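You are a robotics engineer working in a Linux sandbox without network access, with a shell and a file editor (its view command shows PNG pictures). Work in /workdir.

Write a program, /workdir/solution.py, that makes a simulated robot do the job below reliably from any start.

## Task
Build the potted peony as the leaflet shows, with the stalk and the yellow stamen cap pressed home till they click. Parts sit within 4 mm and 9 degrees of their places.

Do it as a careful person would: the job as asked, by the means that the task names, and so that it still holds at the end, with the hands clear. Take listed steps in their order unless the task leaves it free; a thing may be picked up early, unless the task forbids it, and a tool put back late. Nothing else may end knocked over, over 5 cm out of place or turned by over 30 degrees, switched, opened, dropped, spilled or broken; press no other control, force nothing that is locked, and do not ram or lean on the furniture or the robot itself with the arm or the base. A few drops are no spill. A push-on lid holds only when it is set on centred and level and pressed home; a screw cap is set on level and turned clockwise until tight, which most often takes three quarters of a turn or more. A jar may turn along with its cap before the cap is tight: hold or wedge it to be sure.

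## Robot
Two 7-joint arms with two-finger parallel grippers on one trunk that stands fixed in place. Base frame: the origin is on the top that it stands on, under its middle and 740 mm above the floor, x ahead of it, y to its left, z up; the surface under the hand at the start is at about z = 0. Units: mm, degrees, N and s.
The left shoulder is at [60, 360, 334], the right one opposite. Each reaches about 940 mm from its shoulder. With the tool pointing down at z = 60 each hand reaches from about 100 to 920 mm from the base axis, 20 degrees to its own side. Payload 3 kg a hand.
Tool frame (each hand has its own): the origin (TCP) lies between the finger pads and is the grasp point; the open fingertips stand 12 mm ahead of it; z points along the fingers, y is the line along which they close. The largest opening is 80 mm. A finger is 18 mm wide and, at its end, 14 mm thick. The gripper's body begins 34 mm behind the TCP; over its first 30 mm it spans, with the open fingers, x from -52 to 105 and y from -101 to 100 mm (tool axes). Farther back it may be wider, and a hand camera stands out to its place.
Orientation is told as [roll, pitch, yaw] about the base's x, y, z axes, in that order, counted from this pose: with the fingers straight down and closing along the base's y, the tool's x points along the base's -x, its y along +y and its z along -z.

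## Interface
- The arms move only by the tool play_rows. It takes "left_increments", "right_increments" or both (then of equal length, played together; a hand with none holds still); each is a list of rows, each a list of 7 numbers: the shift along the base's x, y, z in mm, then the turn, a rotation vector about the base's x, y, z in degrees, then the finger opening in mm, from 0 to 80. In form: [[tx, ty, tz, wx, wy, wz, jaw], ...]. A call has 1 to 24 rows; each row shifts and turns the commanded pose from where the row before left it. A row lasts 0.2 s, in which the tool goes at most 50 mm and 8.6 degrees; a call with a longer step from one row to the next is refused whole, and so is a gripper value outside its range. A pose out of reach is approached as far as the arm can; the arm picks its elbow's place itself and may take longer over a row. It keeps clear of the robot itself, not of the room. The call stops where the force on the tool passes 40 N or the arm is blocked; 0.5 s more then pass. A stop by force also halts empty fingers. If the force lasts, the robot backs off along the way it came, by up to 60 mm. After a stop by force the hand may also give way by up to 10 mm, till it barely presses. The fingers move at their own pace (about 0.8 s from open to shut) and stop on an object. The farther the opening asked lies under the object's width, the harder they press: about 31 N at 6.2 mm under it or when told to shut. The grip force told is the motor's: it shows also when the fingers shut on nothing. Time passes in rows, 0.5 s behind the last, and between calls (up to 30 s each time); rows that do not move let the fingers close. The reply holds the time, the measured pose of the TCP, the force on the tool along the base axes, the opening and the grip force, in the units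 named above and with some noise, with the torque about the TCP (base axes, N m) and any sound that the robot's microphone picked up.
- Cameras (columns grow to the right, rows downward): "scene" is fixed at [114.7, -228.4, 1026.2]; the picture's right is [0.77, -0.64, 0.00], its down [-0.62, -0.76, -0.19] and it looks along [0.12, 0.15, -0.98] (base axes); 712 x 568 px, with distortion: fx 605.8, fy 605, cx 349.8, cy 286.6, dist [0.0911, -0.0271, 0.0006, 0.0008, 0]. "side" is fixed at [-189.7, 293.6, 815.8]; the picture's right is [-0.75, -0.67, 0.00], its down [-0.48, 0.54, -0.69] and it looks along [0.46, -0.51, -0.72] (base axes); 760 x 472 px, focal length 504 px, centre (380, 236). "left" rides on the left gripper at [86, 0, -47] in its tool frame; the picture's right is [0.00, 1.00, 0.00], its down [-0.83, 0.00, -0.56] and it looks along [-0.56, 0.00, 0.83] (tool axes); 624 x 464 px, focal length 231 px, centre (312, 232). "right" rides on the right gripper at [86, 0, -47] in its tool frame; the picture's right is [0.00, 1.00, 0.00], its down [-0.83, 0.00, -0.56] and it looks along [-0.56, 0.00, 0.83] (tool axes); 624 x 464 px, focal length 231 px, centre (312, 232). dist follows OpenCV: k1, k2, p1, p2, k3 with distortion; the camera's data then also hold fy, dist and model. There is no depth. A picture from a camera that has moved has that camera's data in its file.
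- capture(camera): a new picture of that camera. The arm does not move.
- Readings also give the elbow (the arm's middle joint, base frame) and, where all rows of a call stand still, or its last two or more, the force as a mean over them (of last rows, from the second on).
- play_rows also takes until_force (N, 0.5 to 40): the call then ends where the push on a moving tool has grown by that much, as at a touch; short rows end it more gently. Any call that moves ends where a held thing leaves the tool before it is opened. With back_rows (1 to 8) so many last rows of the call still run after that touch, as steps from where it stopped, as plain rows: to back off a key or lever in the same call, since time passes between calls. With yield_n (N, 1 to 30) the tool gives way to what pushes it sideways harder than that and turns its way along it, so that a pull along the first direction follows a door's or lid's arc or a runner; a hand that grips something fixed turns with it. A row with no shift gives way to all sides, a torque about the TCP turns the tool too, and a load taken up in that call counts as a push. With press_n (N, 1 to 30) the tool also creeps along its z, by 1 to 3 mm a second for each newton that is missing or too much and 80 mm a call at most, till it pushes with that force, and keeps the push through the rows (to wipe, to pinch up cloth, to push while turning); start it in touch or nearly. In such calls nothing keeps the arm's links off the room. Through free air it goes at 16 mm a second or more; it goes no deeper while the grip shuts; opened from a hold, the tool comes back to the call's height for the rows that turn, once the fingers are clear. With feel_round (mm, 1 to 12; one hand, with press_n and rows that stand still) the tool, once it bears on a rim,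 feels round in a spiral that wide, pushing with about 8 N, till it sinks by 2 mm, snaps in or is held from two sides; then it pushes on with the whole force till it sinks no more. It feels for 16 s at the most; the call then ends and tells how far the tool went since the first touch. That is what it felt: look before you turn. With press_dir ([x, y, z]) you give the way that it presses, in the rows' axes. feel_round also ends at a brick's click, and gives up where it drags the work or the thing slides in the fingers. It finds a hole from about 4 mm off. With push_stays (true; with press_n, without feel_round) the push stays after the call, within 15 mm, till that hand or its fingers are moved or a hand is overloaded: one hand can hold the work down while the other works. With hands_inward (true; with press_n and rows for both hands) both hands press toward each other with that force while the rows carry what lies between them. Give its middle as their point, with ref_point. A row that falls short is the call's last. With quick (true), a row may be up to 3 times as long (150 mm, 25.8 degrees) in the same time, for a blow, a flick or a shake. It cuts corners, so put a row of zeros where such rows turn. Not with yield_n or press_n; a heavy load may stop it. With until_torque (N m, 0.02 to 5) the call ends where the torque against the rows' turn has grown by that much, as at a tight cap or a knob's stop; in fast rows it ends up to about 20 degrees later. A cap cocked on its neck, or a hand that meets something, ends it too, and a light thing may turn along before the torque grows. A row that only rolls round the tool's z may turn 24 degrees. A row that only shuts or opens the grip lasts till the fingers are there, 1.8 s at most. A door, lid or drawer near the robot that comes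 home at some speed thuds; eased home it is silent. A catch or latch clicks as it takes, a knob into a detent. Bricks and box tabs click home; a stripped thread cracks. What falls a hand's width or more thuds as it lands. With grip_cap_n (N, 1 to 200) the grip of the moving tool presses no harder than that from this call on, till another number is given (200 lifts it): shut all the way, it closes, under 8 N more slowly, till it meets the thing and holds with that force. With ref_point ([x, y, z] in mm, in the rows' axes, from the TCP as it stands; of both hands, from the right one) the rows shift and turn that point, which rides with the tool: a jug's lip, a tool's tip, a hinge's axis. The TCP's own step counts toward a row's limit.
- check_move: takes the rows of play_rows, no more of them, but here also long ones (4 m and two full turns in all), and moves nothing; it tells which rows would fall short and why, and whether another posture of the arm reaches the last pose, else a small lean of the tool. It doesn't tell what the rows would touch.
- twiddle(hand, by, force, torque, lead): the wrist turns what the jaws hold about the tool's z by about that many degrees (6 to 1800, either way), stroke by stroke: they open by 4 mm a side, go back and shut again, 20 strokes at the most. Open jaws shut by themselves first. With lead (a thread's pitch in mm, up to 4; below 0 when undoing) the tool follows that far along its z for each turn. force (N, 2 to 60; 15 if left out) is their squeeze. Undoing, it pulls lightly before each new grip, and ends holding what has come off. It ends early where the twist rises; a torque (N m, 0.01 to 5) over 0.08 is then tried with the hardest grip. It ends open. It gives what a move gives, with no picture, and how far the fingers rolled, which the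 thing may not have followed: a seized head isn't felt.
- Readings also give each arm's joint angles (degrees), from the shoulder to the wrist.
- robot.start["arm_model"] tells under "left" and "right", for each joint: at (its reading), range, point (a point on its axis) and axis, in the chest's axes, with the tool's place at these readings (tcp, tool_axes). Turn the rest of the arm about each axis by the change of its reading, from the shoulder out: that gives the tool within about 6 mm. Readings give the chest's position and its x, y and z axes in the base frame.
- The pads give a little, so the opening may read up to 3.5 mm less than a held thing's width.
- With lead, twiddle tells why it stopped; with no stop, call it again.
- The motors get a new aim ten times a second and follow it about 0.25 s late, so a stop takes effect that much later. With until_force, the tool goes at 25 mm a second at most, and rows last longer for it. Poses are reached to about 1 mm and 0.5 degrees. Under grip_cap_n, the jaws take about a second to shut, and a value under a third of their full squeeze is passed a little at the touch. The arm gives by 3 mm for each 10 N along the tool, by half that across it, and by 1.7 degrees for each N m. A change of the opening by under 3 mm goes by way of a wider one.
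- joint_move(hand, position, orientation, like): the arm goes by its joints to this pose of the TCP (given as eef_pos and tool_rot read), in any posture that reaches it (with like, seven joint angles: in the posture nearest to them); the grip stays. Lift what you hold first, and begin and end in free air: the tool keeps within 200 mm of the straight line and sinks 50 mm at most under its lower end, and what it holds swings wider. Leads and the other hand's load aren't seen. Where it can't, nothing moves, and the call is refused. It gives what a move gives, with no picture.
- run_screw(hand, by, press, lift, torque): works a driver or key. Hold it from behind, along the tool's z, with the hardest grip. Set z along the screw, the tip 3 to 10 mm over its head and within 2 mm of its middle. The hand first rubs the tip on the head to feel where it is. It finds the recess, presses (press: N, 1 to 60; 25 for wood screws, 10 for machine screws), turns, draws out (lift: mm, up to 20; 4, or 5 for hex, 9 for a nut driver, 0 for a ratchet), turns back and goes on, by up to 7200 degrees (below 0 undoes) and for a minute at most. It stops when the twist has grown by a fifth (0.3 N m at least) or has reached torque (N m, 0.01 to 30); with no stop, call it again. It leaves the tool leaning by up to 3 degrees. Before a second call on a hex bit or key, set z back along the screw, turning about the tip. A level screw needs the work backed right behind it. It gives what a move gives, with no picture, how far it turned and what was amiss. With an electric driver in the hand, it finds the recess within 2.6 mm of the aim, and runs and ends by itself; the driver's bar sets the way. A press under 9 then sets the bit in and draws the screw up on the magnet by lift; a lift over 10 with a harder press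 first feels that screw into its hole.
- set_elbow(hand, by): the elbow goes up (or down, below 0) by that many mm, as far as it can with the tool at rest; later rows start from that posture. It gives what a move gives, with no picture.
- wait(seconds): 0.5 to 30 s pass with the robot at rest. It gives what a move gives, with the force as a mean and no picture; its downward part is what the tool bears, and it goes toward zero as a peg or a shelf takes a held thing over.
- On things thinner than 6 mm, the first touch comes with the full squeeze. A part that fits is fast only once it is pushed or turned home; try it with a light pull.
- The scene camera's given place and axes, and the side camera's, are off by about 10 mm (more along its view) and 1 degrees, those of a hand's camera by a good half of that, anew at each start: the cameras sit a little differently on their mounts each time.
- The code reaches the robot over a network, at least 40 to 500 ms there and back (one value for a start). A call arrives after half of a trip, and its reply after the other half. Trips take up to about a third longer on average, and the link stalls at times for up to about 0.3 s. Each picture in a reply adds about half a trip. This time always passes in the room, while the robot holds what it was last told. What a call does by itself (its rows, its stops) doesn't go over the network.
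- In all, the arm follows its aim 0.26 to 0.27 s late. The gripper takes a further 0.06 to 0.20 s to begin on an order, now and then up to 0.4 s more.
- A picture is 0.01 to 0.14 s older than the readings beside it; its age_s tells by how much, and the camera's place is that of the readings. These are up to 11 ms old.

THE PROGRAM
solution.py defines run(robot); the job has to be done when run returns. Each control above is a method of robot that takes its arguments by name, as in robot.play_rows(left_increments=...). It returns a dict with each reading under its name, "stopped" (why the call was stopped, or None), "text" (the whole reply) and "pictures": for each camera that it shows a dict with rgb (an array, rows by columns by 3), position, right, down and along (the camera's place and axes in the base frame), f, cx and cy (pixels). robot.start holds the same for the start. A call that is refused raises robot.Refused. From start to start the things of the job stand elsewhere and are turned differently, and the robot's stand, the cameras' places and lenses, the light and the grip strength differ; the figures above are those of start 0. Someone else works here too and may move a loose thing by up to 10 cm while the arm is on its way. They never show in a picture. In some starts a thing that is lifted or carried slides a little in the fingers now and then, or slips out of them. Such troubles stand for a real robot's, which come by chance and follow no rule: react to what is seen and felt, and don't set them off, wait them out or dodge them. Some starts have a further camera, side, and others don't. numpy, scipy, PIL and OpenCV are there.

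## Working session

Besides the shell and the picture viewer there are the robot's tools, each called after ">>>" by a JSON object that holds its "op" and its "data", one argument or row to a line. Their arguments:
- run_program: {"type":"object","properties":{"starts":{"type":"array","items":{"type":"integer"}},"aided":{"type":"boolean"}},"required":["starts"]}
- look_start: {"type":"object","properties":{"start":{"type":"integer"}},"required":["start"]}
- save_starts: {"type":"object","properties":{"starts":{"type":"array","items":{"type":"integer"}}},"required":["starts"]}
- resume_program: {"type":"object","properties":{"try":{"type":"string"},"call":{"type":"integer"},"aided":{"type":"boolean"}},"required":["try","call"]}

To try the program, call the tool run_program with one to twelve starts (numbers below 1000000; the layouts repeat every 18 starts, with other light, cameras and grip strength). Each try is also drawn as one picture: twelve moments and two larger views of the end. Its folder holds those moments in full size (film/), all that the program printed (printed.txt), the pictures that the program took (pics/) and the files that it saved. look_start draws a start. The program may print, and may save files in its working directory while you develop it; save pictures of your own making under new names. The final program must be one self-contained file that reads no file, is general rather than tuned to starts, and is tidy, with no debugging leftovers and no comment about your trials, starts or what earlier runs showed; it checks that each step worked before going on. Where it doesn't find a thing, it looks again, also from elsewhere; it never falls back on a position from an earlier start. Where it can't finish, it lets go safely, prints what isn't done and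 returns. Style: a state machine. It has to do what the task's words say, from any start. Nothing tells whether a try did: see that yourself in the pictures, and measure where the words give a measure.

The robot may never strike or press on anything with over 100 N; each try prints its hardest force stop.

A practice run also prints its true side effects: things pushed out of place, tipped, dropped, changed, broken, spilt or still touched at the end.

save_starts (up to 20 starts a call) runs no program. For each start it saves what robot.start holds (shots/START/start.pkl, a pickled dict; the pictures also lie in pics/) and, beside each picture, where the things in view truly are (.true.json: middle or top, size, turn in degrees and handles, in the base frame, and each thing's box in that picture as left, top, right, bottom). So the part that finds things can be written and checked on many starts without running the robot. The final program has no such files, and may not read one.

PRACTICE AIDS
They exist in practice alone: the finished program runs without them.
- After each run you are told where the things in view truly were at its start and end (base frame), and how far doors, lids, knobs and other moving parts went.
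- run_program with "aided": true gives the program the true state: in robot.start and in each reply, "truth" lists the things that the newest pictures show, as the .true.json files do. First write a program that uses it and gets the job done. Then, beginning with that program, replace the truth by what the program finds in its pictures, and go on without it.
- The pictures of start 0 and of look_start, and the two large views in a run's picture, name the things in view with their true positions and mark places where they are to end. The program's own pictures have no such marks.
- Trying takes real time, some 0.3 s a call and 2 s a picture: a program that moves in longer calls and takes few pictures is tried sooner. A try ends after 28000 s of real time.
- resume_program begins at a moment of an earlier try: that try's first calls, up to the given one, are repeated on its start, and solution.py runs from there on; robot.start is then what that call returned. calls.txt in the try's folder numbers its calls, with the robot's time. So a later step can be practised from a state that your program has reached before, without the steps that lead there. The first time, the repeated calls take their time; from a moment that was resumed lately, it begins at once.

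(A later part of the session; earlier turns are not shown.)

```bash
cd /workdir && cat src/30_camera.py src/34_outline.py
```

```text
# ---------------------------------------------------------------------------------------------------- hand cameras

PALM_ROWS = 28
FAINT = 0.035
LENS = pose((86, 0, -47), turn(Y, -34.15)[:3, :3] @ np.array([Y, -X, Z]).T)


class Picture:
    """A picture of a hand camera. The camera's pose has x to the right, y down and z along the view."""

    def __init__(self, hand, data, mount_error, tool, blockers):
        self.hand, self.rgb, self.focal, self.tool, self.blockers = hand, data["rgb"], data["f"], tool, blockers
        self.centre = np.array([data["cx"], data["cy"]]) - 0.5
        self.camera = tool @ LENS @ mount_error

    @property
    def eye(self):
        return self.camera[:3, 3]

    def project(self, points):
        local = apply(inverse(self.camera), points)
        return local[..., :2] / np.maximum(local[..., 2:], 1e-3) * self.focal + self.centre

    def rays(self, pixels):
        return np.c_[(pixels - self.centre) / self.focal, np.ones(len(pixels))]

    @cached_property
    def free_range(self):
        """How far the view is free of the robot, at every third pixel."""
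        rows, columns = np.mgrid[1:self.rgb.shape[0]:3, 1:self.rgb.shape[1]:3]
        rays = unit(self.rays(np.c_[columns.ravel(), rows.ravel()])) @ self.camera[:3, :3].T
        ranges = free_ranges(self.eye, rays, self.blockers).reshape(rows.shape).astype(np.float32)
        ranges[rows > self.rgb.shape[0] - PALM_ROWS] = 0
        ranges[[0, -1]] = ranges[:, [0, -1]] = 0
        return cv2.erode(ranges, np.ones((2, 2)))

    def shows(self, points):
        return np.linalg.norm(points - self.eye, axis=-1) < sample(self.free_range, (self.project(points) - 1) / 3)

    def chroma(self):
        """The logarithms of red and of blue over green."""
        logs = np.log(cv2.GaussianBlur(self.rgb.astype(np.float32), (0, 0), 0.8) + 6)
        return logs[..., [0, 2]] - logs[..., [1]]

    @cached_property
    def slopes(self):
        """How fast each colour changes to the right and downward, for the brightness there."""
        smooth = cv2.GaussianBlur(self.rgb.astype(np.float32), (0, 0), 0.7)
        level = 8 * (cv2.GaussianBlur(smooth.mean(2), (0, 0), 2)[..., None] + 25)
        return [cv2.Sobel(smooth, -1, dx, 1 - dx) / level for dx in (1, 0)]

    @cached_property
    def edges(self):
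        """Cosine and sine of twice the direction across the edge at each pixel; near nought where there is none."""
        dx, dy = self.slopes
        xx, yy, xy = (dx * dx).sum(2), (dy * dy).sum(2), (dx * dy).sum(2)
        around = cv2.GaussianBlur(xx + yy, (0, 0), 1.5)
        return np.dstack([xx - yy, 2 * xy]) / (0.6 * (xx + yy) + 0.4 * around + FAINT ** 2)[..., None]

    @cached_property
    def wide_edges(self):
        return 2 * cv2.GaussianBlur(self.edges, (0, 0), 2.5)


def free_ranges(eye, rays, blockers):
    """How far each ray of unit length goes before it meets one of the spheres."""
    offsets = blockers[:, :3] - eye
    along = np.float32(rays) @ np.float32(offsets.T)
    inside = np.float32(blockers[:, 3] ** 2 - (offsets ** 2).sum(1)) + along ** 2
    return np.where((inside > 0) & (along > 0), along - np.sqrt(np.abs(inside)), FAR).min(-1, initial=FAR)


def sample(image, pixels):
    flat = np.reshape(pixels, (-1, 2)).astype(np.float32)
    padded = np.resize(flat, (len(flat) // 1024 + 1, 1024, 2))
    values = cv2.remap(image, padded, None, cv2.INTER_LINEAR, borderMode=cv2.BORDER_REPLICATE)
    return values.reshape((-1,) + image.shape[2:])[:len(flat)].reshape(np.shape(pixels)[:-1] + image.shape[2:])


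def viewing_pose(eye, target, roll, lift):
    """The tool pose that puts the camera at the eye, with the target so many degrees over the picture's middle."""
    camera = with_axis(pose(eye, DOWN) @ turn(Z, 90.0), np.subtract(target, eye))
    return camera @ turn(Z, -float(roll)) @ turn(X, -float(lift)) @ inverse(LENS)


def matched_features(pictures):
    """Rays, each in its camera's axes, to the features that pairs of pictures share, and the pairs' numbers."""
    sift = cv2.SIFT_create(900, contrastThreshold=0.02, enable_precise_upscale=True)
    found = [sift.detectAndCompute(cv2.cvtColor(p.rgb, cv2.COLOR_RGB2GRAY), None) for p in pictures]
    pairs, first, second = [], [], []
    for i, j in itertools.combinations(range(len(pictures)), 2):
        if min(len(found[i][0]), len(found[j][0])) < 2:
            continue
        for best, runner_up in cv2.BFMatcher().knnMatch(found[i][1], found[j][1], k=2):
            a, b = found[i][0][best.queryIdx].pt, found[j][0][best.trainIdx].pt
            if best.distance < 0.7 * runner_up.distance and np.hypot(a[0] - b[0], a[1] - b[1]) > 4:
                pairs.append((i, j))
                first.append(pictures[i].rays(np.array([a]))[0])
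                second.append(pictures[j].rays(np.array([b]))[0])
    return np.array(pairs), np.array(first), np.array(second)


def calibrate(pictures):
    """How far each camera sits off its stated place: the errors that make the rays to shared features meet."""
    pairs, first, second = matched_features(pictures)
    if len(pairs) < 200:
        raise Setback("too few features to calibrate the cameras")

    def errors(x):
        return {hand: pose(v[:3], Rotation.from_rotvec(v[3:] / 100).as_matrix())
                for hand, v in zip(HANDS, x.reshape(2, 6))}

    def misses(x):
        cameras = np.array([p.tool @ LENS @ errors(x)[p.hand] for p in pictures])
        a, b = cameras[pairs[:, 0]], cameras[pairs[:, 1]]
        ray_a, ray_b = np.einsum("nij,nj->ni", a[:, :3, :3], first), np.einsum("nij,nj->ni", b[:, :3, :3], second)
        baseline = b[:, :3, 3] - a[:, :3, 3]
        line_a = np.einsum("nji,nj->ni", a[:, :3, :2], np.cross(baseline, ray_b))
        line_b = np.einsum("nji,nj->ni", b[:, :3, :2], np.cross(baseline, ray_a))
        scale = np.sqrt((line_a ** 2).sum(1) + (line_b ** 2).sum(1))
        return pictures[0].focal * (np.cross(baseline, ray_a) * ray_b).sum(1) / scale

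    x = np.zeros(12)
    for tolerance in 3, 1, 0.3:
        x = least_squares(misses, x, loss="cauchy", f_scale=tolerance).x
    dbg("calibration", len(pairs), (np.abs(misses(x)) < 0.5).mean(), x)  #DBG
    if (np.abs(misses(x)) < 0.7).mean() < 0.35:
        raise Setback("the cameras' pictures do not agree")
    return errors(x)


# ---------------------------------------------------------------------------------------------------- outlines

SPACING = 1.3


@dataclass
class Outline:
    """Points on a part's edges, in the part's frame.

    A point shows if one of its two faces is turned to the camera. One with a side lies on the left or right
    silhouette of a round wall. The slack tells how far the true edge may lie off the point.
    """
    points: np.ndarray
    tangents: np.ndarray
    faces: np.ndarray
    sides: np.ndarray
    slack: np.ndarray

    def __add__(self, other):
        return Outline(*[np.concatenate(pair) for pair in zip(vars(self).values(), vars(other).values())])

    def raised(self, height, play):
        """The outline of a part that sits so high on the stalk, with so much play."""
        return replace(self, points=self.points + height * Z, slack=self.slack + play)

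    def seen(self, picture, poses):
        """For each pose: the points, their pixels, the direction across the edge there, and which of them show."""
        rotations, places = poses[:, :3, :3], poses[:, None, :3, 3]
        eye = (picture.eye - places) @ rotations
        grazing = self.points[:, 0] / np.hypot(eye[..., 0], eye[..., 1])
        round_by = np.arctan2(eye[..., 1], eye[..., 0]) + self.sides * np.arccos(np.clip(grazing, -1, 1))
        on_wall = heading(np.degrees(round_by)) * self.points[:, :1] + self.points * Z
        local = np.where(self.sides[:, None] == 0, self.points, on_wall)
        points = local @ rotations.transpose(0, 2, 1) + places
        pixels = picture.project(points)
        along = picture.project(points + 0.1 * self.tangents @ rotations.transpose(0, 2, 1)) - pixels
        across = along[..., ::-1] * [1, -1] / (np.linalg.norm(along, axis=-1, keepdims=True) + 1e-9)
        facing = np.einsum("pni,nki->pnk", unit(eye - local), self.faces).max(-1) > 0.08
        return points, pixels, across, np.where(self.sides == 0, facing, grazing < 0.5) & picture.shows(points)


def rim(radius, z, face, outward=True, slack=0.15):
    """A round edge of an end face that looks up (1) or down (-1); an outward one also shows from the side."""
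    radial = circle(1, 0, min(60, int(2 * np.pi * radius / SPACING)))
    end = np.tile(face * Z, (len(radial), 1))
    return Outline(radius * radial + z * Z, np.cross(Z, radial), np.stack([end, radial if outward else end], 1),
                   np.zeros(len(radial)), np.full(len(radial), slack))


def wall(radius, bottom, top, slack=0.15):
    heights = np.linspace(bottom + 1, top - 1, min(30, int((top - bottom) / SPACING))).repeat(2)
    count = len(heights)
    return Outline(radius * X + heights[:, None] * Z, np.tile(Z, (count, 1)), np.zeros((count, 2, 3)),
                   np.resize([1, -1], count), np.full(count, slack))


def tube(radius, bore, bottom, top):
    return (rim(radius, top, 1) + rim(bore, top, 1, False) + wall(radius, bottom, top)
            + rim(radius, bottom, -1) + rim(bore, bottom, -1, False))


def leaves(margin, count, slack=0.3):
    """Leaves all round, the first along x, from points on one margin of it."""
    curve = CubicSpline(np.linspace(0, 1, len(margin)), margin)
    shares = np.linspace(0.08, 0.95, int(margin[-1][0] / 4) + 3)
    copies = [turn(Z, 360 * k / count)[:3, :3] * [1, side, 1] for k in range(count) for side in (1, -1)]
    points = np.concatenate([curve(shares) @ c.T for c in copies])
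    return Outline(points, np.concatenate([unit(curve(shares, 1)) @ c.T for c in copies]),
                   np.tile([Z, -Z], (len(points), 1, 1)), np.zeros(len(points)), np.full(len(points), slack))


def doubled(across):
    return np.stack([across[..., 0] ** 2 - across[..., 1] ** 2, 2 * across[..., 0] * across[..., 1]], -1)


def agreement(outline, pictures, poses, wide=False):
    """How well edges in the pictures run along the outline at each pose: the sum, and over how many points."""
    total, count = 0, 0
    for picture in pictures:
        _, pixels, across, shown = outline.seen(picture, poses)
        likeness = (sample(picture.wide_edges if wide else picture.edges, pixels) * doubled(across)).sum(-1)
        total, count = total + (likeness * shown).sum(1), count + shown.sum(1)
    return total, count


def best_shift(outline, pictures, guess, reach):
    """The guess shifted, within the reach along each axis, to where the outline fits best, and its merit."""
    shifts = np.stack(np.meshgrid(*[np.linspace(-r, r, 2 * int(r / 0.7) + 1) for r in reach]), -1).reshape(-1, 3)
    pivot, merits = apply(guess, outline.points[0] * Z), np.zeros(len(shifts))
    for picture in pictures:
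        _, pixels, across, shown = [a[0] for a in outline.seen(picture, guess[None])]
        if not shown.any():
            continue
        moves = np.clip(picture.project(pivot + shifts) - picture.project(pivot), -100, 100)
        corner, start = np.floor(pixels[shown].min(0)), np.floor(moves.min(0))
        spots = np.round(pixels[shown] - corner).astype(int)
        stencil = np.zeros((*(spots.max(0)[::-1] + 1), 2), np.float32)
        np.add.at(stencil, (spots[:, 1], spots[:, 0]), doubled(across[shown]))
        size = (spots.max(0) + moves.max(0) - start).astype(int) + 3
        window = cv2.warpAffine(picture.edges, np.c_[np.eye(2), -corner - start], tuple(size))
        merits += sample(cv2.matchTemplate(window, stencil, cv2.TM_CCORR), moves - start) - 0.3 * shown.sum()
    return merits.max(), shifted(guess, shifts[merits.argmax()])


def turned_about(p, pivot, rotations):
    """The pose turned about a point on its z, by each of the rotations in its own axes."""
    return p @ pose(pivot * Z) @ rotations @ pose(-pivot * Z)


def leanings(most, step):
    """Rotations that lean z in all directions, by up to so many degrees."""
    return np.array([pose()] + [turn(heading(azimuth), float(step * k)) for k in range(1, int(most / step) + 1)
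                                for azimuth in np.arange(6 * k) * 60 / k])


def refine(outline, pictures, guess, firmness):
    """The pose that lays the outline on the nearest edges; its axis stays within about so many degrees."""
    found, steps = guess, np.arange(-5, 5.1, 0.5)
    for width in 2.5, 2, 1.5, 1.2, 1, 1, 1:
        pivot = apply(found, outline.points[0] * Z)
        axis = np.outer(found[:3, 2], found[:3, 2])
        terms = [np.eye(3, 6) * 0.3, np.c_[np.zeros((3, 3)), (np.eye(3) - axis) * 57 / firmness + 5 * axis]]
        misses = [np.zeros(3), np.cross(found[:3, 2], guess[:3, 2]) * 57 / firmness]
        for picture in pictures:
            points, pixels, across, shown = [a[0] for a in outline.seen(picture, found[None])]
            points, pixels, across = points[shown], pixels[shown], across[shown]
            lines = pixels[:, None] + steps[:, None] * across[:, None]
            dx, dy = [sample(slope, lines) * across[:, None, [k]] for k, slope in enumerate(picture.slopes)]
            strength = np.linalg.norm(dx + dy, axis=-1)
            before, peak, after = strength[:, :-2], strength[:, 1:-1], strength[:, 2:]
            offsets = steps[1:-1] + 0.25 * (after - before) / np.maximum(2 * peak - before - after, 1e-6)
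            rates = np.stack([((picture.project(points + 0.01 * way) - pixels) * across).sum(1) * 100
                              for way in np.eye(3)], 1)
            slack = np.hypot(outline.slack[shown] * np.linalg.norm(rates, axis=1), 0.3)[:, None]
            trust = ((peak >= before) & (peak > after)) * peak ** 2 / (peak ** 2 + FAINT ** 2) \
                * np.exp(-0.5 * (offsets / (2 * width * slack)) ** 2)
            pick = np.arange(len(points)), trust.argmax(1)
            weights = np.sqrt(trust[pick]) / slack[:, 0] / 3
            terms.append(np.c_[rates, np.cross(points - pivot, rates)] * weights[:, None])
            misses.append(offsets[pick] * weights)
        step = np.linalg.lstsq(np.concatenate(terms), np.concatenate(misses), rcond=None)[0]
        found = pose(pivot + step[:3], Rotation.from_rotvec(step[3:]).as_matrix()) @ pose(-pivot) @ found
    return found


@dataclass(eq=False)
class Shape:
    """What a thing is known by in a picture: a small core, and all its edges, which repeat so often round its axis."""
    core: Outline
    whole: Outline
    folds: int = 0

    def swing(self, pictures, guess):
        """The guess leant and spun about its core to where the far edges fit best."""
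        spins = turn(Z, np.arange(0, 360 / self.folds, 3.0) if self.folds else np.zeros(1))
        rotations = (leanings(12, 3)[:, None] @ spins).reshape(-1, 4, 4)
        poses = turned_about(guess, self.core.points[0, 2], rotations)
        total, count = agreement(self.whole, pictures, poses, wide=True)
        return poses[np.argmax(total - 0.2 * count)]

    def merit(self, pictures, place):
        total, count = agreement(self.whole, pictures, place[None])
        return total[0] - 0.3 * count[0]

    def fit(self, pictures, guesses, reach, firmness=15):
        """The pose near one of the guesses that the pictures bear out, or None; what was expected needs less proof."""
        placed = sorted((best_shift(self.core, pictures, guess, reach) for guess in guesses), key=lambda p: -p[0])
        poses = [refine(self.core, pictures, p, min(firmness, 5)) for _, p in placed[:4]]
        if self.whole is not self.core:
            poses = [refine(self.whole, pictures, self.swing(pictures, p), firmness) for p in poses]
        best = max(poses, key=lambda p: self.merit(pictures, p))
        total, count = np.array([agreement(self.core, [picture], best[None]) for picture in pictures])[..., 0].T
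        surprise = np.linalg.norm(apply(best - guesses[0], self.core.points[0] * Z) * [1, 1, 0.5])
        need = count * (0.38 if len(guesses) == 1 and surprise < 3.2 else 0.5)
        dbg_fit(self, pictures, poses, best, total, count)  #DBG
        return best if (total >= 0.8 * need).all() and total.sum() > need.sum() and count.min() >= 20 else None

    def still_at(self, picture, place):
        """Whether the picture gives no cause to doubt that the thing is at this place."""
        nearest = best_shift(self.whole, [picture], place, (2, 2, 0))[1]
        total, count = agreement(self.whole, [picture], nearest[None])
        dbg("  still at", total / np.maximum(count, 1), count, nearest[:3, 3] - place[:3, 3])  #DBG
        return count[0] < 25 or total[0] > 0.3 * count[0]
```

```bash
cd /workdir && cat src/36_parts.py src/50_survey.py
```

```text
# ---------------------------------------------------------------------------------------------------- the parts

@dataclass
class Grip:
    """How the fingers take a part: the tool's pose in the part's frame before and after they shut."""
    cost: float
    taken: np.ndarray
    held: np.ndarray
    opening: float
    width: float
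    shallow: bool = False

    def standing(self, lean):
        """The part's pose with its foot on the ground, leaning so far that the hand, on the side of +x, rises."""
        return pose(lean / 7 * Z) @ turn(Y, -float(lean)) @ turn(Z, -azimuth_of(-self.held[:3, 2]))

    @property
    def by_the_foot(self):
        return self.held[2, 2] > 0.5

    def fits(self, opening):
        return abs(opening - self.width) < 3.5 + 0.15 * self.width


@dataclass(eq=False)
class Kind:
    """A sort of part. Its length is that of its hub; its sight, the elevations from which the hub shows."""
    colour: str
    length: float
    radius: float
    shape: Shape
    bulk: list
    grips: list
    sight: tuple = (15, 25, 35)
    rolls: bool = False
    underside: Shape = None
    foot_grips: list = ()

    @property
    def height(self):
        return max(s.at[2, 3] + s.half[2] for s in self.bulk)

    def solids(self, place, slop=0.0):
        return [Solid(place @ s.at, (s.half[0], s.half[1], s.half[2] + slop), s.radius + slop) for s in self.bulk]

    def middle(self, place):
        return apply(place, self.length / 2 * Z)

    def footprint(self, points):
        """How far points lie outside of the part, as seen from above; a long one lies along x."""
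        if self is STALK:
            return np.hypot(np.maximum(np.abs(points[..., 0]) - self.length / 2, 0), points[..., 1]) - self.radius
        if not self.shape.folds:
            return np.hypot(points[..., 0], points[..., 1]) - self.radius
        margin = self.shape.whole.points[len(self.shape.core.points):, :2].reshape(self.shape.folds, -1, 2)
        blades = [cv2.convexHull(np.r_[blade, [[0, 0]]].astype(np.float32)) for blade in margin]
        return np.reshape([-max(cv2.pointPolygonTest(blade, point, True) for blade in blades)
                           for point in points[..., :2].reshape(-1, 2).tolist()], points.shape[:-1])

    def spheres(self):
        """Spheres that cover the part."""
        if self.radius < 10:
            return balls(4 * Z, (self.length - 4) * Z, int(self.length / 14) + 1, self.radius + 4)
        size = min(self.height / 2 + 1, 18)
        levels = np.linspace(self.height - size + 3, size, int(self.height / size / 1.5) or 1)
        centres = np.concatenate([np.r_[circle(self.radius + 5 - size, z, 12), [z * Z]] for z in levels])
        return np.c_[centres, np.full(len(centres), size)]


def side_grips(place, roll, spins, opening, width, leans=(0, 12, 21, 28, 35, 44, 51, 56)):
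    """The fingers shut on two sides; the tool may lean about the line along which they shut."""
    tools = [(abs(lean) / 1.5, turn(Z, float(spin)) @ pose(place, DOWN) @ turn(Z, float(roll + flip)) @ turn(Y, float(lean)))
             for spin in spins for flip in (0, 180) for lean in {*leans, *np.negative(leans)}]
    return [Grip(cost, tool, tool, opening, width) for cost, tool in tools]


def awkward(grips):
    return [replace(grip, cost=grip.cost + 40) for grip in grips]


def from_below(grips, length=0.0):
    """The same grips on the other end of a part of this length."""
    other_end = end_for_end(pose(), length)
    return [replace(grip, taken=other_end @ grip.taken, held=other_end @ grip.held) for grip in grips]


def foot_grips(radius, depth):
    """The fingertips on the hub of an overturned part, which stands out by this depth."""
    grips = side_grips((FINGERTIP - depth) * Z, 0, ALL_ROUND, 2 * radius + 8, 2 * radius, (0,))
    return [replace(grip, shallow=True) for grip in from_below(grips)]


def rim_grips(place, lean, settled):
    """One finger in the bowl and one outside; the ring swings round till its petals lie flat between them."""
    grips = []
    for spin, roll, sideways in itertools.product(np.arange(0, 360, 15.0), (90.0, -90.0), (0.0, -28.0, 28.0)):
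        fingers = pose(rotation=DOWN) @ turn(Z, roll) @ turn(Y, sideways)
        tools = [turn(Z, spin) @ pose(place) @ turn(Y, angle) @ fingers for angle in (lean - abs(sideways) / 7, settled)]
        grips.append(Grip(2 * abs(sideways), *tools, 28, 11))
    return grips


def lying_grips(kind, place):
    """Grips on a part that lies on its side: slanting from its top end, or on its two ends."""
    upward = turn(Z, azimuth_of(place[2, :3]))
    ends = [pose()] + [end_for_end(pose(), kind.length)] * (kind is SLEEVE)
    grips = []
    for slant, flip, inset, end in itertools.product((43, 47, 55, 61, 66, 78, 90), (0.0, 180.0), (2, 5, 8), ends):
        corner = pose((1 - kind.radius, 0, kind.length - inset)) @ turn(Y, float(slant)) @ pose(rotation=DOWN)
        tool = corner @ pose((-9 * (slant < 90), 0, -FINGERTIP)) @ turn(Z, flip)
        grips.append(Grip(abs(slant - 47) / 3 + 2 * abs(inset - 4), upward @ end @ tool, tool, 2 * kind.radius + 14,
                          2 * kind.radius))
    flat = on_its_side(kind, kind.radius * Z, 0) @ turn(Z, 180.0)
    for grip in awkward(side_grips((0, 0, 17.5), 90, [0], kind.length + 18, kind.length)) * (kind is not STALK):
        grips.append(replace(grip, taken=upward @ inverse(flat) @ grip.taken, held=inverse(flat) @ grip.held))
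    return grips


def grips_at(kind, place):
    return kind.foot_grips if overturned(place) else lying_grips(kind, place) if lies(place) else kind.grips


def attitudes(kind, grip):
    """The poses, each with a cost, in which the grip can set the part down with the hand clear of the ground."""
    standing = [(lean, grip.standing(lean)) for lean in (0, 8, 15)] * (kind is not STALK)
    lying = [(60 + 3 * drop, on_its_side(kind, (kind.radius + drop) * Z, 0) @ turn(Z, 180.0) @ grip.standing(0))
             for drop in (0, 10)] * kind.rolls
    hand = moved_balls(grip.held, hand_balls(grip.opening))
    return [(cost, place) for cost, place in standing + lying if (apply(place, hand[:, :3])[:, 2] - hand[:, 3]).min() > 1]


def hub(radius, top, wall_from):
    return rim(radius, top - 0.4, 1) + rim(BORE, top - 0.3, 1, False) + wall(radius, wall_from, top)


def underside(radius, far_edges, folds=0):
    core = rim(radius, 0.4, -1) + rim(BORE, 0.3, -1, False)
    return Shape(core, core + far_edges, folds)


def spray(margin, grip_at, width):
    reach, half_width = margin[-1][0], max(point[1] for point in margin)
    blades = [Solid(turn(Z, 120.0 * k) @ pose((0.6 * reach, 0, 13)), (0.4 * reach - half_width, 0, 8), half_width + 1)
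              for k in range(3)]
    core, edges = hub(7.2, 16, 5), leaves(margin, 3)
    return Kind("green", 16, reach, Shape(core, core + edges, 3), blades + [cylinder(pose(), 9, 0, 16)],
                side_grips((grip_at, 0, 20), 0, (0, 120, 240), width + 20, width), (20, 30, 40),
                underside=underside(7.2, edges, 3), foot_grips=foot_grips(7.2, 4))


def petal_ring(colour, inner, outer, grips, sight):
    """A bowl of two layers of petals, each given by the radius and the height of its rim."""
    core = hub(7.4, 16, 7)
    bulk = [cylinder(pose(), 0.65 * outer[0], 0, 12), cylinder(pose(), outer[0] + 1.5, 12, inner[1] + 1)]
    return Kind(colour, 16, outer[0], Shape(core, core + rim(*inner, 1, slack=0.8) + rim(*outer, 1, slack=0.8)),
                bulk, grips, sight, underside=underside(7.4, rim(*outer, -1, slack=0.8)), foot_grips=foot_grips(7.4, 1.5))


def plain(outline):
    return Shape(outline, outline)


def stalk_tip(top, bare):
    """The stalk's upper end at this height, with so much of it bare."""
    return rim(3.9, top - 1.8, 1) + rim(2.5, top, 1, False) + wall(3.85, top - bare, top - 1)


BORE = 4.65
ALL_ROUND = range(0, 180, 15)
SOCKET_MOUTH, SOCKET_FLOOR, COLLAR_TOP = 65, 36, 56.5
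SOCKET = rim(6, SOCKET_MOUTH, 1, False) + rim(9.2, 64.4, 1)
FOOT, TIP = rim(3.9, 1.5, -1) + wall(3.85, 1, 30), stalk_tip(210, 25)
SHAFT = wall(3.85, 30, 50) + rim(7.2, 55, 1, slack=0.5) + wall(3.85, 62, 150)
STALK_FOOT = Shape(FOOT, FOOT + SHAFT)

POT = Kind("green", 0, 44, Shape(SOCKET, SOCKET + rim(44.25, 70, 1, False, 0.3) + rim(48, 69, 1, slack=0.3)),
           [cylinder(pose(), 42, 0, 35), cylinder(pose(), 45, 35, 56), cylinder(pose(), 49.5, 56, 71)], [])
STALK = Kind("green", 210, 4, Shape(TIP, TIP + wall(3.85, 150, 185) + SHAFT), [cylinder(pose(), 4, 0, 210)],
             side_grips((0, 0, 200), 0, ALL_ROUND, 30, 7.5, (0, 15)), (20, 30, 40), True)
SLEEVE = Kind("green", 25, 7, plain(tube(7, BORE, 0.2, 24.7)), [cylinder(pose(), 7, 0, 25)],
              side_grips((0, 0, 20.5), 0, ALL_ROUND, 32, 13.5), rolls=True)
CAP_BODY = rim(7.8, 17, 1) + wall(7.8, 0, 17) + rim(7.7, 0.2, -1)
CAP_GRIPS = (side_grips((0, 0, 23), 0, ALL_ROUND, 32, 15, (0, 12, 21))
             + side_grips((0, 0, 20), 0, ALL_ROUND, 32, 15, (28, 35, 44, 51, 56)))
CAP = Kind("yellow", 20, 8, Shape(CAP_BODY, CAP_BODY + rim(7.8, 8.7, 0, slack=0.5) + rim(4.5, 0, -1, False)),
           [cylinder(pose(), 8, 0, 20)], CAP_GRIPS, rolls=True, foot_grips=from_below(CAP_GRIPS, 20))
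LARGE_SPRAY = spray([(7, 1.8, 5.7), (19.9, 9.8, 11.3), (32.8, 15.9, 16.1), (45.7, 16.9, 19.1), (58.6, 11.7, 19.7),
                     (71.5, 0, 18.1)], 42, 34)
SMALL_SPRAY = spray([(7, 1.6, 4.8), (16, 7.4, 10.7), (25, 11.7, 15.4), (34, 12.3, 18.4), (43, 8.6, 19.1), (52, 0, 17.6)],
                    31, 25)
SEPAL = [(8, 1.6, 7), (11.7, 4.3, 9.7), (15.5, 5.7, 11.7), (19.2, 5.5, 12.9), (22.9, 3.9, 13), (26.6, 0, 11.9)]
CALYX = Kind("green", 14, 26.6, Shape(hub(8.3, 14.3, 2), hub(8.3, 14.3, 2) + leaves(SEPAL, 5), 5),
             [cylinder(pose(), 27, 0, 15)], side_grips((3, 0, 17.5), 90, range(0, 360, 72), 66, 45)
             + awkward(side_grips((23, 0, 17.5), 0, range(0, 360, 72), 26, 11)), (20, 30, 40),
             underside=underside(8.3, leaves(SEPAL, 5), 5), foot_grips=foot_grips(8.3, 5.5))
LARGE_RING = petal_ring("pale", (47.5, 31.5), (52.5, 26.3), rim_grips((45, 0, 30), 31, 48), (27, 33, 39))
MEDIUM_RING = petal_ring("pink", (37.75, 31), (42.75, 25.2), rim_grips((36, 0, 30.5), 26, 43), (36, 40, 45))
SMALL_RING = petal_ring("pink", (25, 25.8), (27.75, 21.5), side_grips((0, 0, 24), 0, ALL_ROUND, 72, 53.5), (36, 42, 48))

# In the leaflet's order.
PARTS = {"pot": POT, "stalk": STALK, "large leaf spray": LARGE_SPRAY, "lower sleeve": SLEEVE,
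         "small leaf spray": SMALL_SPRAY, "upper sleeve": SLEEVE, "calyx": CALYX, "large petal ring": LARGE_RING,
         "medium petal ring": MEDIUM_RING, "small petal ring": SMALL_RING, "stamen cap": CAP}
TIP_HEIGHT = SOCKET_FLOOR + STALK.length


def seat_height(name):
    """How high over the pot's bottom the part's foot belongs."""
    if name == "stalk":
        return SOCKET_FLOOR
    below = list(PARTS)[2:list(PARTS).index(name)]
    return SOCKET_FLOOR + COLLAR_TOP + sum(PARTS[other].length for other in below)


def guide_for(name):
    """What the part is lined up with: the pot's socket, or the bare end of the stalk."""
    return POT.shape if name == "stalk" else plain(stalk_tip(TIP_HEIGHT, min(TIP_HEIGHT - seat_height(name), 35)))


# ---------------------------------------------------------------------------------------------------- the overview

def table_grid(step, height):
    xs, ys = np.arange(-40, 760, step), np.arange(-620, 620, step)
    return np.stack(np.broadcast_arrays(xs[:, None], ys[None, :], float(height)), -1)


def ground_grid(mat):
    """A fine grid of the places where a part may have its foot."""
    grid = table_grid(MAP_STEP, 0)
    return grid + level_under(mat, grid)[..., None] * Z


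def middle_of(layers):
    """The median over the pictures that show a place; NaN where none does."""
    ordered, count = np.sort(layers, 0), np.isfinite(layers).sum(0)
    return np.take_along_axis(ordered, np.maximum(count - 1, 0)[None] // 2, 0)[0]


def chroma_at(picture, points):
    """The picture's chroma at the points; NaN where it does not show them."""
    return np.where(picture.shows(points)[..., None], sample(picture.chroma(), picture.project(points)), np.nan)


def find_mat(pictures):
    """The pose of the blue-grey mat's middle on the wooden table."""
    step = 2.5
    grid = table_grid(step, MAT_TOP)
    blueness = np.clip(middle_of(np.array([chroma_at(p, grid) @ [-1, 1] for p in pictures])), -0.55, 0.1)
    blueness = np.nan_to_num(blueness - np.nanmean(blueness)).astype(np.float32)
    offsets = np.stack(np.broadcast_arrays(np.arange(-76, 77)[:, None], np.arange(-128, 129)[None, :], 0), -1) * step
    best = 0, None
    for yaw in np.arange(-6, 6.1, 1.0):
        beyond = (np.abs(apply(turn(Z, -yaw), offsets))[..., :2] - MAT_HALF).max(-1)
        kernel = (-np.clip(beyond / step, -1, 1) * (np.abs(beyond) < 15)).astype(np.float32)
        score = cv2.filter2D(blueness, -1, 2 * kernel / np.abs(kernel).sum(), borderType=cv2.BORDER_CONSTANT)
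        if score.max() > best[0]:
            best = score.max(), pose(grid[np.unravel_index(score.argmax(), score.shape)] * [1, 1, 0]) @ turn(Z, yaw)
    dbg("mat", best[0], best[1], azimuth_of(best[1][:3, 0]))  #DBG
    if best[0] < 0.08:
        raise Setback("the mat is not to be seen")
    return best[1]


def overviews(eye, target, roll):
    """Views of the target from about this eye, with about this roll."""
    return [Option(abs(twist) / 3 + rise / 4 + lift / 4, [viewing_pose(eye + rise * Z, target, roll + twist, lift)])
            for twist in (0, -20, 20, -45, 45, -80, 80) for rise in (0, 50) for lift in (0, 20)]


def first_views(hand):
    return overviews(np.array([400, 230 * SIDE[hand], 440]), np.array([310, 80 * SIDE[hand], 0]), 0)


# Eye and target for the left hand in the mat's frame, and the camera's roll; the right hand's are mirrored.
TABLE_VIEWS = [((-110, 210, 400), (-120, 230, 0), 0), ((-120, 50, 400), (-150, 50, 0), -25),
               ((70, 250, 400), (80, 250, 0), 25), ((60, 60, 400), (60, 60, 0), -20)]
LEAFLET_VIEWS = [((40, 90, 330), (230, 20, 130), 0), ((130, 0, 380), (210, 0, 100), -75),
                 ((60, 200, 340), (220, 40, 120), 80), ((150, 110, 390), (200, 30, 90), 150)]


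def survey_views(hand, mat, views):
    mirror = np.array([1, SIDE[hand], 1])
    return [overviews(apply(mat, eye * mirror), apply(mat, target * mirror), roll * SIDE[hand])
            for eye, target, roll in views]


# Chroma less that of the mat, which takes out the cast of the camera and the light.
COLOURS = {"ground": [(0, 0), (0.23, -0.27), (0.1, -0.07), (-0.8, 0)], "green": [(-0.25, -0.57)], "pale": [(0.28, 0)],
           "pink": [(0.6, 0.14), (1.05, 0.22)], "yellow": [(0.27, -1.0)]}
MAP_STEP = 2.0
LEVEL = 2.5


def mat_chroma(pictures, mat):
    points = apply(mat, np.stack(np.meshgrid(*[np.arange(-h, h, 8) for h in MAT_HALF], [MAT_TOP]), -1).reshape(-1, 3))
    return np.nanmedian([chroma_at(picture, points) for picture in pictures], (0, 1))


def colour_maps(pictures, casts, grid, screens):
    """The table from above: how much of each colour each place of the grid has in most pictures."""
    shares = {colour: [] for colour in COLOURS}
    for picture in pictures:
        chroma = (chroma_at(picture, grid) - casts[picture.hand]).astype(np.float32)
        rays = grid[::3, ::3] - picture.eye
        hidden = free_ranges(picture.eye, unit(rays), screens) < np.linalg.norm(rays, axis=-1)
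        hidden |= angle_between(rays, -Z) > 58
        chroma[cv2.resize(hidden.astype(np.uint8), chroma.shape[1::-1]) > 0] = np.nan
        nearness = {colour: sum(((chroma[..., 0] - red) ** 2 + (chroma[..., 1] - blue) ** 2 + 0.002) ** -2
                                for red, blue in samples) for colour, samples in COLOURS.items()}
        for colour in COLOURS:
            shares[colour].append(nearness[colour] / sum(nearness.values()))
    return {colour: np.nan_to_num(middle_of(np.array(layers))) for colour, layers in shares.items()}


def spot(kind, maps, ground, taken):
    """Where, outside of the solids, the part's footprint stands out best: its pose on the ground, or None."""
    share = maps[kind.colour].copy()
    marked = share > 0.02
    share[marked] *= Solids(taken).clearances(ground[marked][:, None] + 16 * Z, 0.0) > 1
    half = int(max(kind.radius, kind.length / 2) / MAP_STEP) + 12
    span = np.arange(-half, half + 1) * MAP_STEP
    offsets = np.stack(np.broadcast_arrays(span[:, None], span, 0.0), -1)
    best, margin = (0.45 if kind.radius > 40 else 0.28, None), 8 if kind.rolls else 4
    spins = np.arange(0, 360 / kind.shape.folds, 8.0) if kind.shape.folds else [0.0]
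    for spin in np.arange(0, 180, 2.5) if kind is STALK else spins:
        beyond = kind.footprint(apply(turn(Z, -spin), offsets))
        inside, around = beyond < -1, (beyond > margin) & (beyond < margin + 8)
        score = cv2.filter2D(share, -1, inside / inside.sum() - around / around.sum(), borderType=cv2.BORDER_CONSTANT)
        if score.max() > best[0]:
            best = score.max(), pose(ground[np.unravel_index(score.argmax(), score.shape)]) @ turn(Z, spin)
    dbg("  spot", kind.colour, kind.radius, best[0], best[1] if best[1] is None else best[1][:2, 3])  #DBG
    return best[1]


def on_its_side(kind, middle, azimuth):
    return pose(middle) @ turn(Z, float(azimuth)) @ turn(Y, 90.0) @ pose(-kind.length / 2 * Z)


def at_rest(kind, found):
    """The measured pose made true to the mat or the table, where it lies about flat on one of them."""
    axis = found[:3, 2] * [1, 1, 0] if lies(found) else Z
    pivot = kind.length / 2 if lies(found) else kind.shape.core.points[0, 2]
    flat = with_axis(found @ pose(pivot * Z), axis) @ pose(-pivot * Z)
    bottom = flat[2, 3] - kind.radius * lies(found)
    ground = MAT_TOP * (bottom > MAT_TOP / 2)
    level = angle_between(found[:3, 2], axis) < (LEVEL if kind is POT else 4) and abs(bottom - ground) < 3
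    return shifted(flat, (ground - bottom) * Z) if level else found


def resting_poses(kind, place, foot):
    """Guesses at how a part that was seen over this foot may rest: upright, leaning, or on its side."""
    if kind is STALK:
        return [place] + [on_its_side(kind, foot + 6 * Z, azimuth_of(-place[:3, 2]))] * int(lies(place))
    upright = turned_about(pose(foot), kind.shape.core.points[0, 2], leanings(12 if kind is POT else 48, 12))
    return list(upright) + [on_its_side(kind, foot + 8 * Z, azimuth) for azimuth in range(0, 360, 15)] * kind.rolls


def locate(kind, pictures, place, foot):
    """How the part that was seen at about this place, over this foot, lies in two close pictures, or None."""
    sides = [(kind.shape, resting_poses(kind, place, foot))]
    if kind.underside:
        sides.append((kind.underside, pose(foot + (kind.height - 1) * Z, DOWN) @ leanings(24, 12)))
    fits = [(shape, shape.fit(pictures, guesses, (15, 15, 9))) for shape, guesses in sides]
    fits = [(shape.merit(pictures, found), found) for shape, found in fits if found is not None]
    return max(fits, key=lambda fit: fit[0], default=(0, None))[1]


def way_round(pictures, cap):
    """The cap's outline fits end for end too: the picture that looks most onto an end tells if the dark bore is there."""
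    picture = max(pictures, key=lambda p: abs(unit(p.eye - CAP.middle(cap)) @ cap[:3, 2]))
    both = [refine(CAP.shape.whole, pictures, place, 3) for place in (cap, end_for_end(cap, 17.2))]
    foot_first, top_first = sorted(both, key=lambda place: (picture.eye - CAP.middle(cap)) @ place[:3, 2])
    circles = [apply(foot_first, circle(radius, 0, 24)) for radius in (2.5, 6.2)]
    bore, face = [sample(np.float32(picture.rgb[..., 1]), picture.project(points[points[:, 2] > foot_first[2, 3] - 1]))
                  for points in circles]
    dbg("  bore", np.percentile(bore, 70) / np.median(face))  #DBG
    return foot_first if np.percentile(bore, 70) < 0.75 * np.median(face) else top_first


# ---------------------------------------------------------------------------------------------------- close views

SWIVELS = np.array([turn(Z, float(roll)) @ turn(X, -float(lift)) for roll in range(0, 360, 30) for lift in (12, 28)])


def eyes_round(frame, elevations, ranges=(125, 165, 205)):
    """Places for the camera all round the frame's z, each with a cost."""
    middle = elevations[len(elevations) // 2]
    return [((distance - ranges[0]) / 4 + abs(elevation - middle) / 3, apply(frame, distance * heading(azimuth, elevation)))
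            for azimuth in range(0, 360, 20) for elevation in elevations for distance in ranges]


def apart_from(pictures, centre, eyes):
    """The eyes from which the centre is seen across the ways that the pictures show it, the squarest cheapest."""
    for picture in pictures:
        angles = [angle_between(eye - centre, picture.eye - centre) for _, eye in eyes]
        eyes = [(cost + max(0, 55 - angle, angle - 120) / 1.5, eye) for (cost, eye), angle in zip(eyes, angles) if angle > 30]
    return eyes


def seek_plant(pictures, plant, built):
    """Where the plant, built of these parts, may have been moved to: the pose that suits the pictures best."""
    top = PARTS[built[-1]]
    outline = POT.shape.whole + wall(40, 25, 45, 1.0)
    if top.colour != "green":
        outline = top.shape.whole.raised(seat_height(built[-1]), 0.8)
    if top is not POT:
        outline += stalk_tip(TIP_HEIGHT, TIP_HEIGHT - seat_height(list(PARTS)[len(built)]))
    steps = np.arange(-112, 113, 3.5)
    poses = np.array([shifted(plant, (x, y, 0)) for x in steps for y in steps if np.hypot(x, y) < 114])
    total, count = agreement(outline, pictures, poses, wide=True)
    best = np.argmax(total - 0.2 * count)
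    dbg("  plant sought", total[best] / max(count[best], 1), count[best], poses[best])  #DBG
    moved = total[best] > 0.24 * count[best] + 10 and np.linalg.norm(poses[best] - plant) > 6
    return poses[best] if moved else plant


def line_is_free(eye, point, solids, from_point=12):
    reach = np.linalg.norm(eye - point)
    return solids.clearances(point + np.arange(from_point, reach, 4)[:, None] * unit(eye - point), 0.0) > 1.5


def views_from(eyes, marks):
    """Ways to look from the eyes with the marks above the fingers, and well below the picture's upper edge."""
    options = []
    for cost, eye in eyes:
        cameras = with_axis(pose(eye, DOWN), np.mean(marks, 0) - eye) @ SWIVELS
        framed = ((marks - eye) @ cameras[:, :3, :3] @ (Y + Z) > 22).all(1)
        options += [Option(cost, [tool]) for tool in cameras[framed] @ inverse(LENS)]
    return options
```

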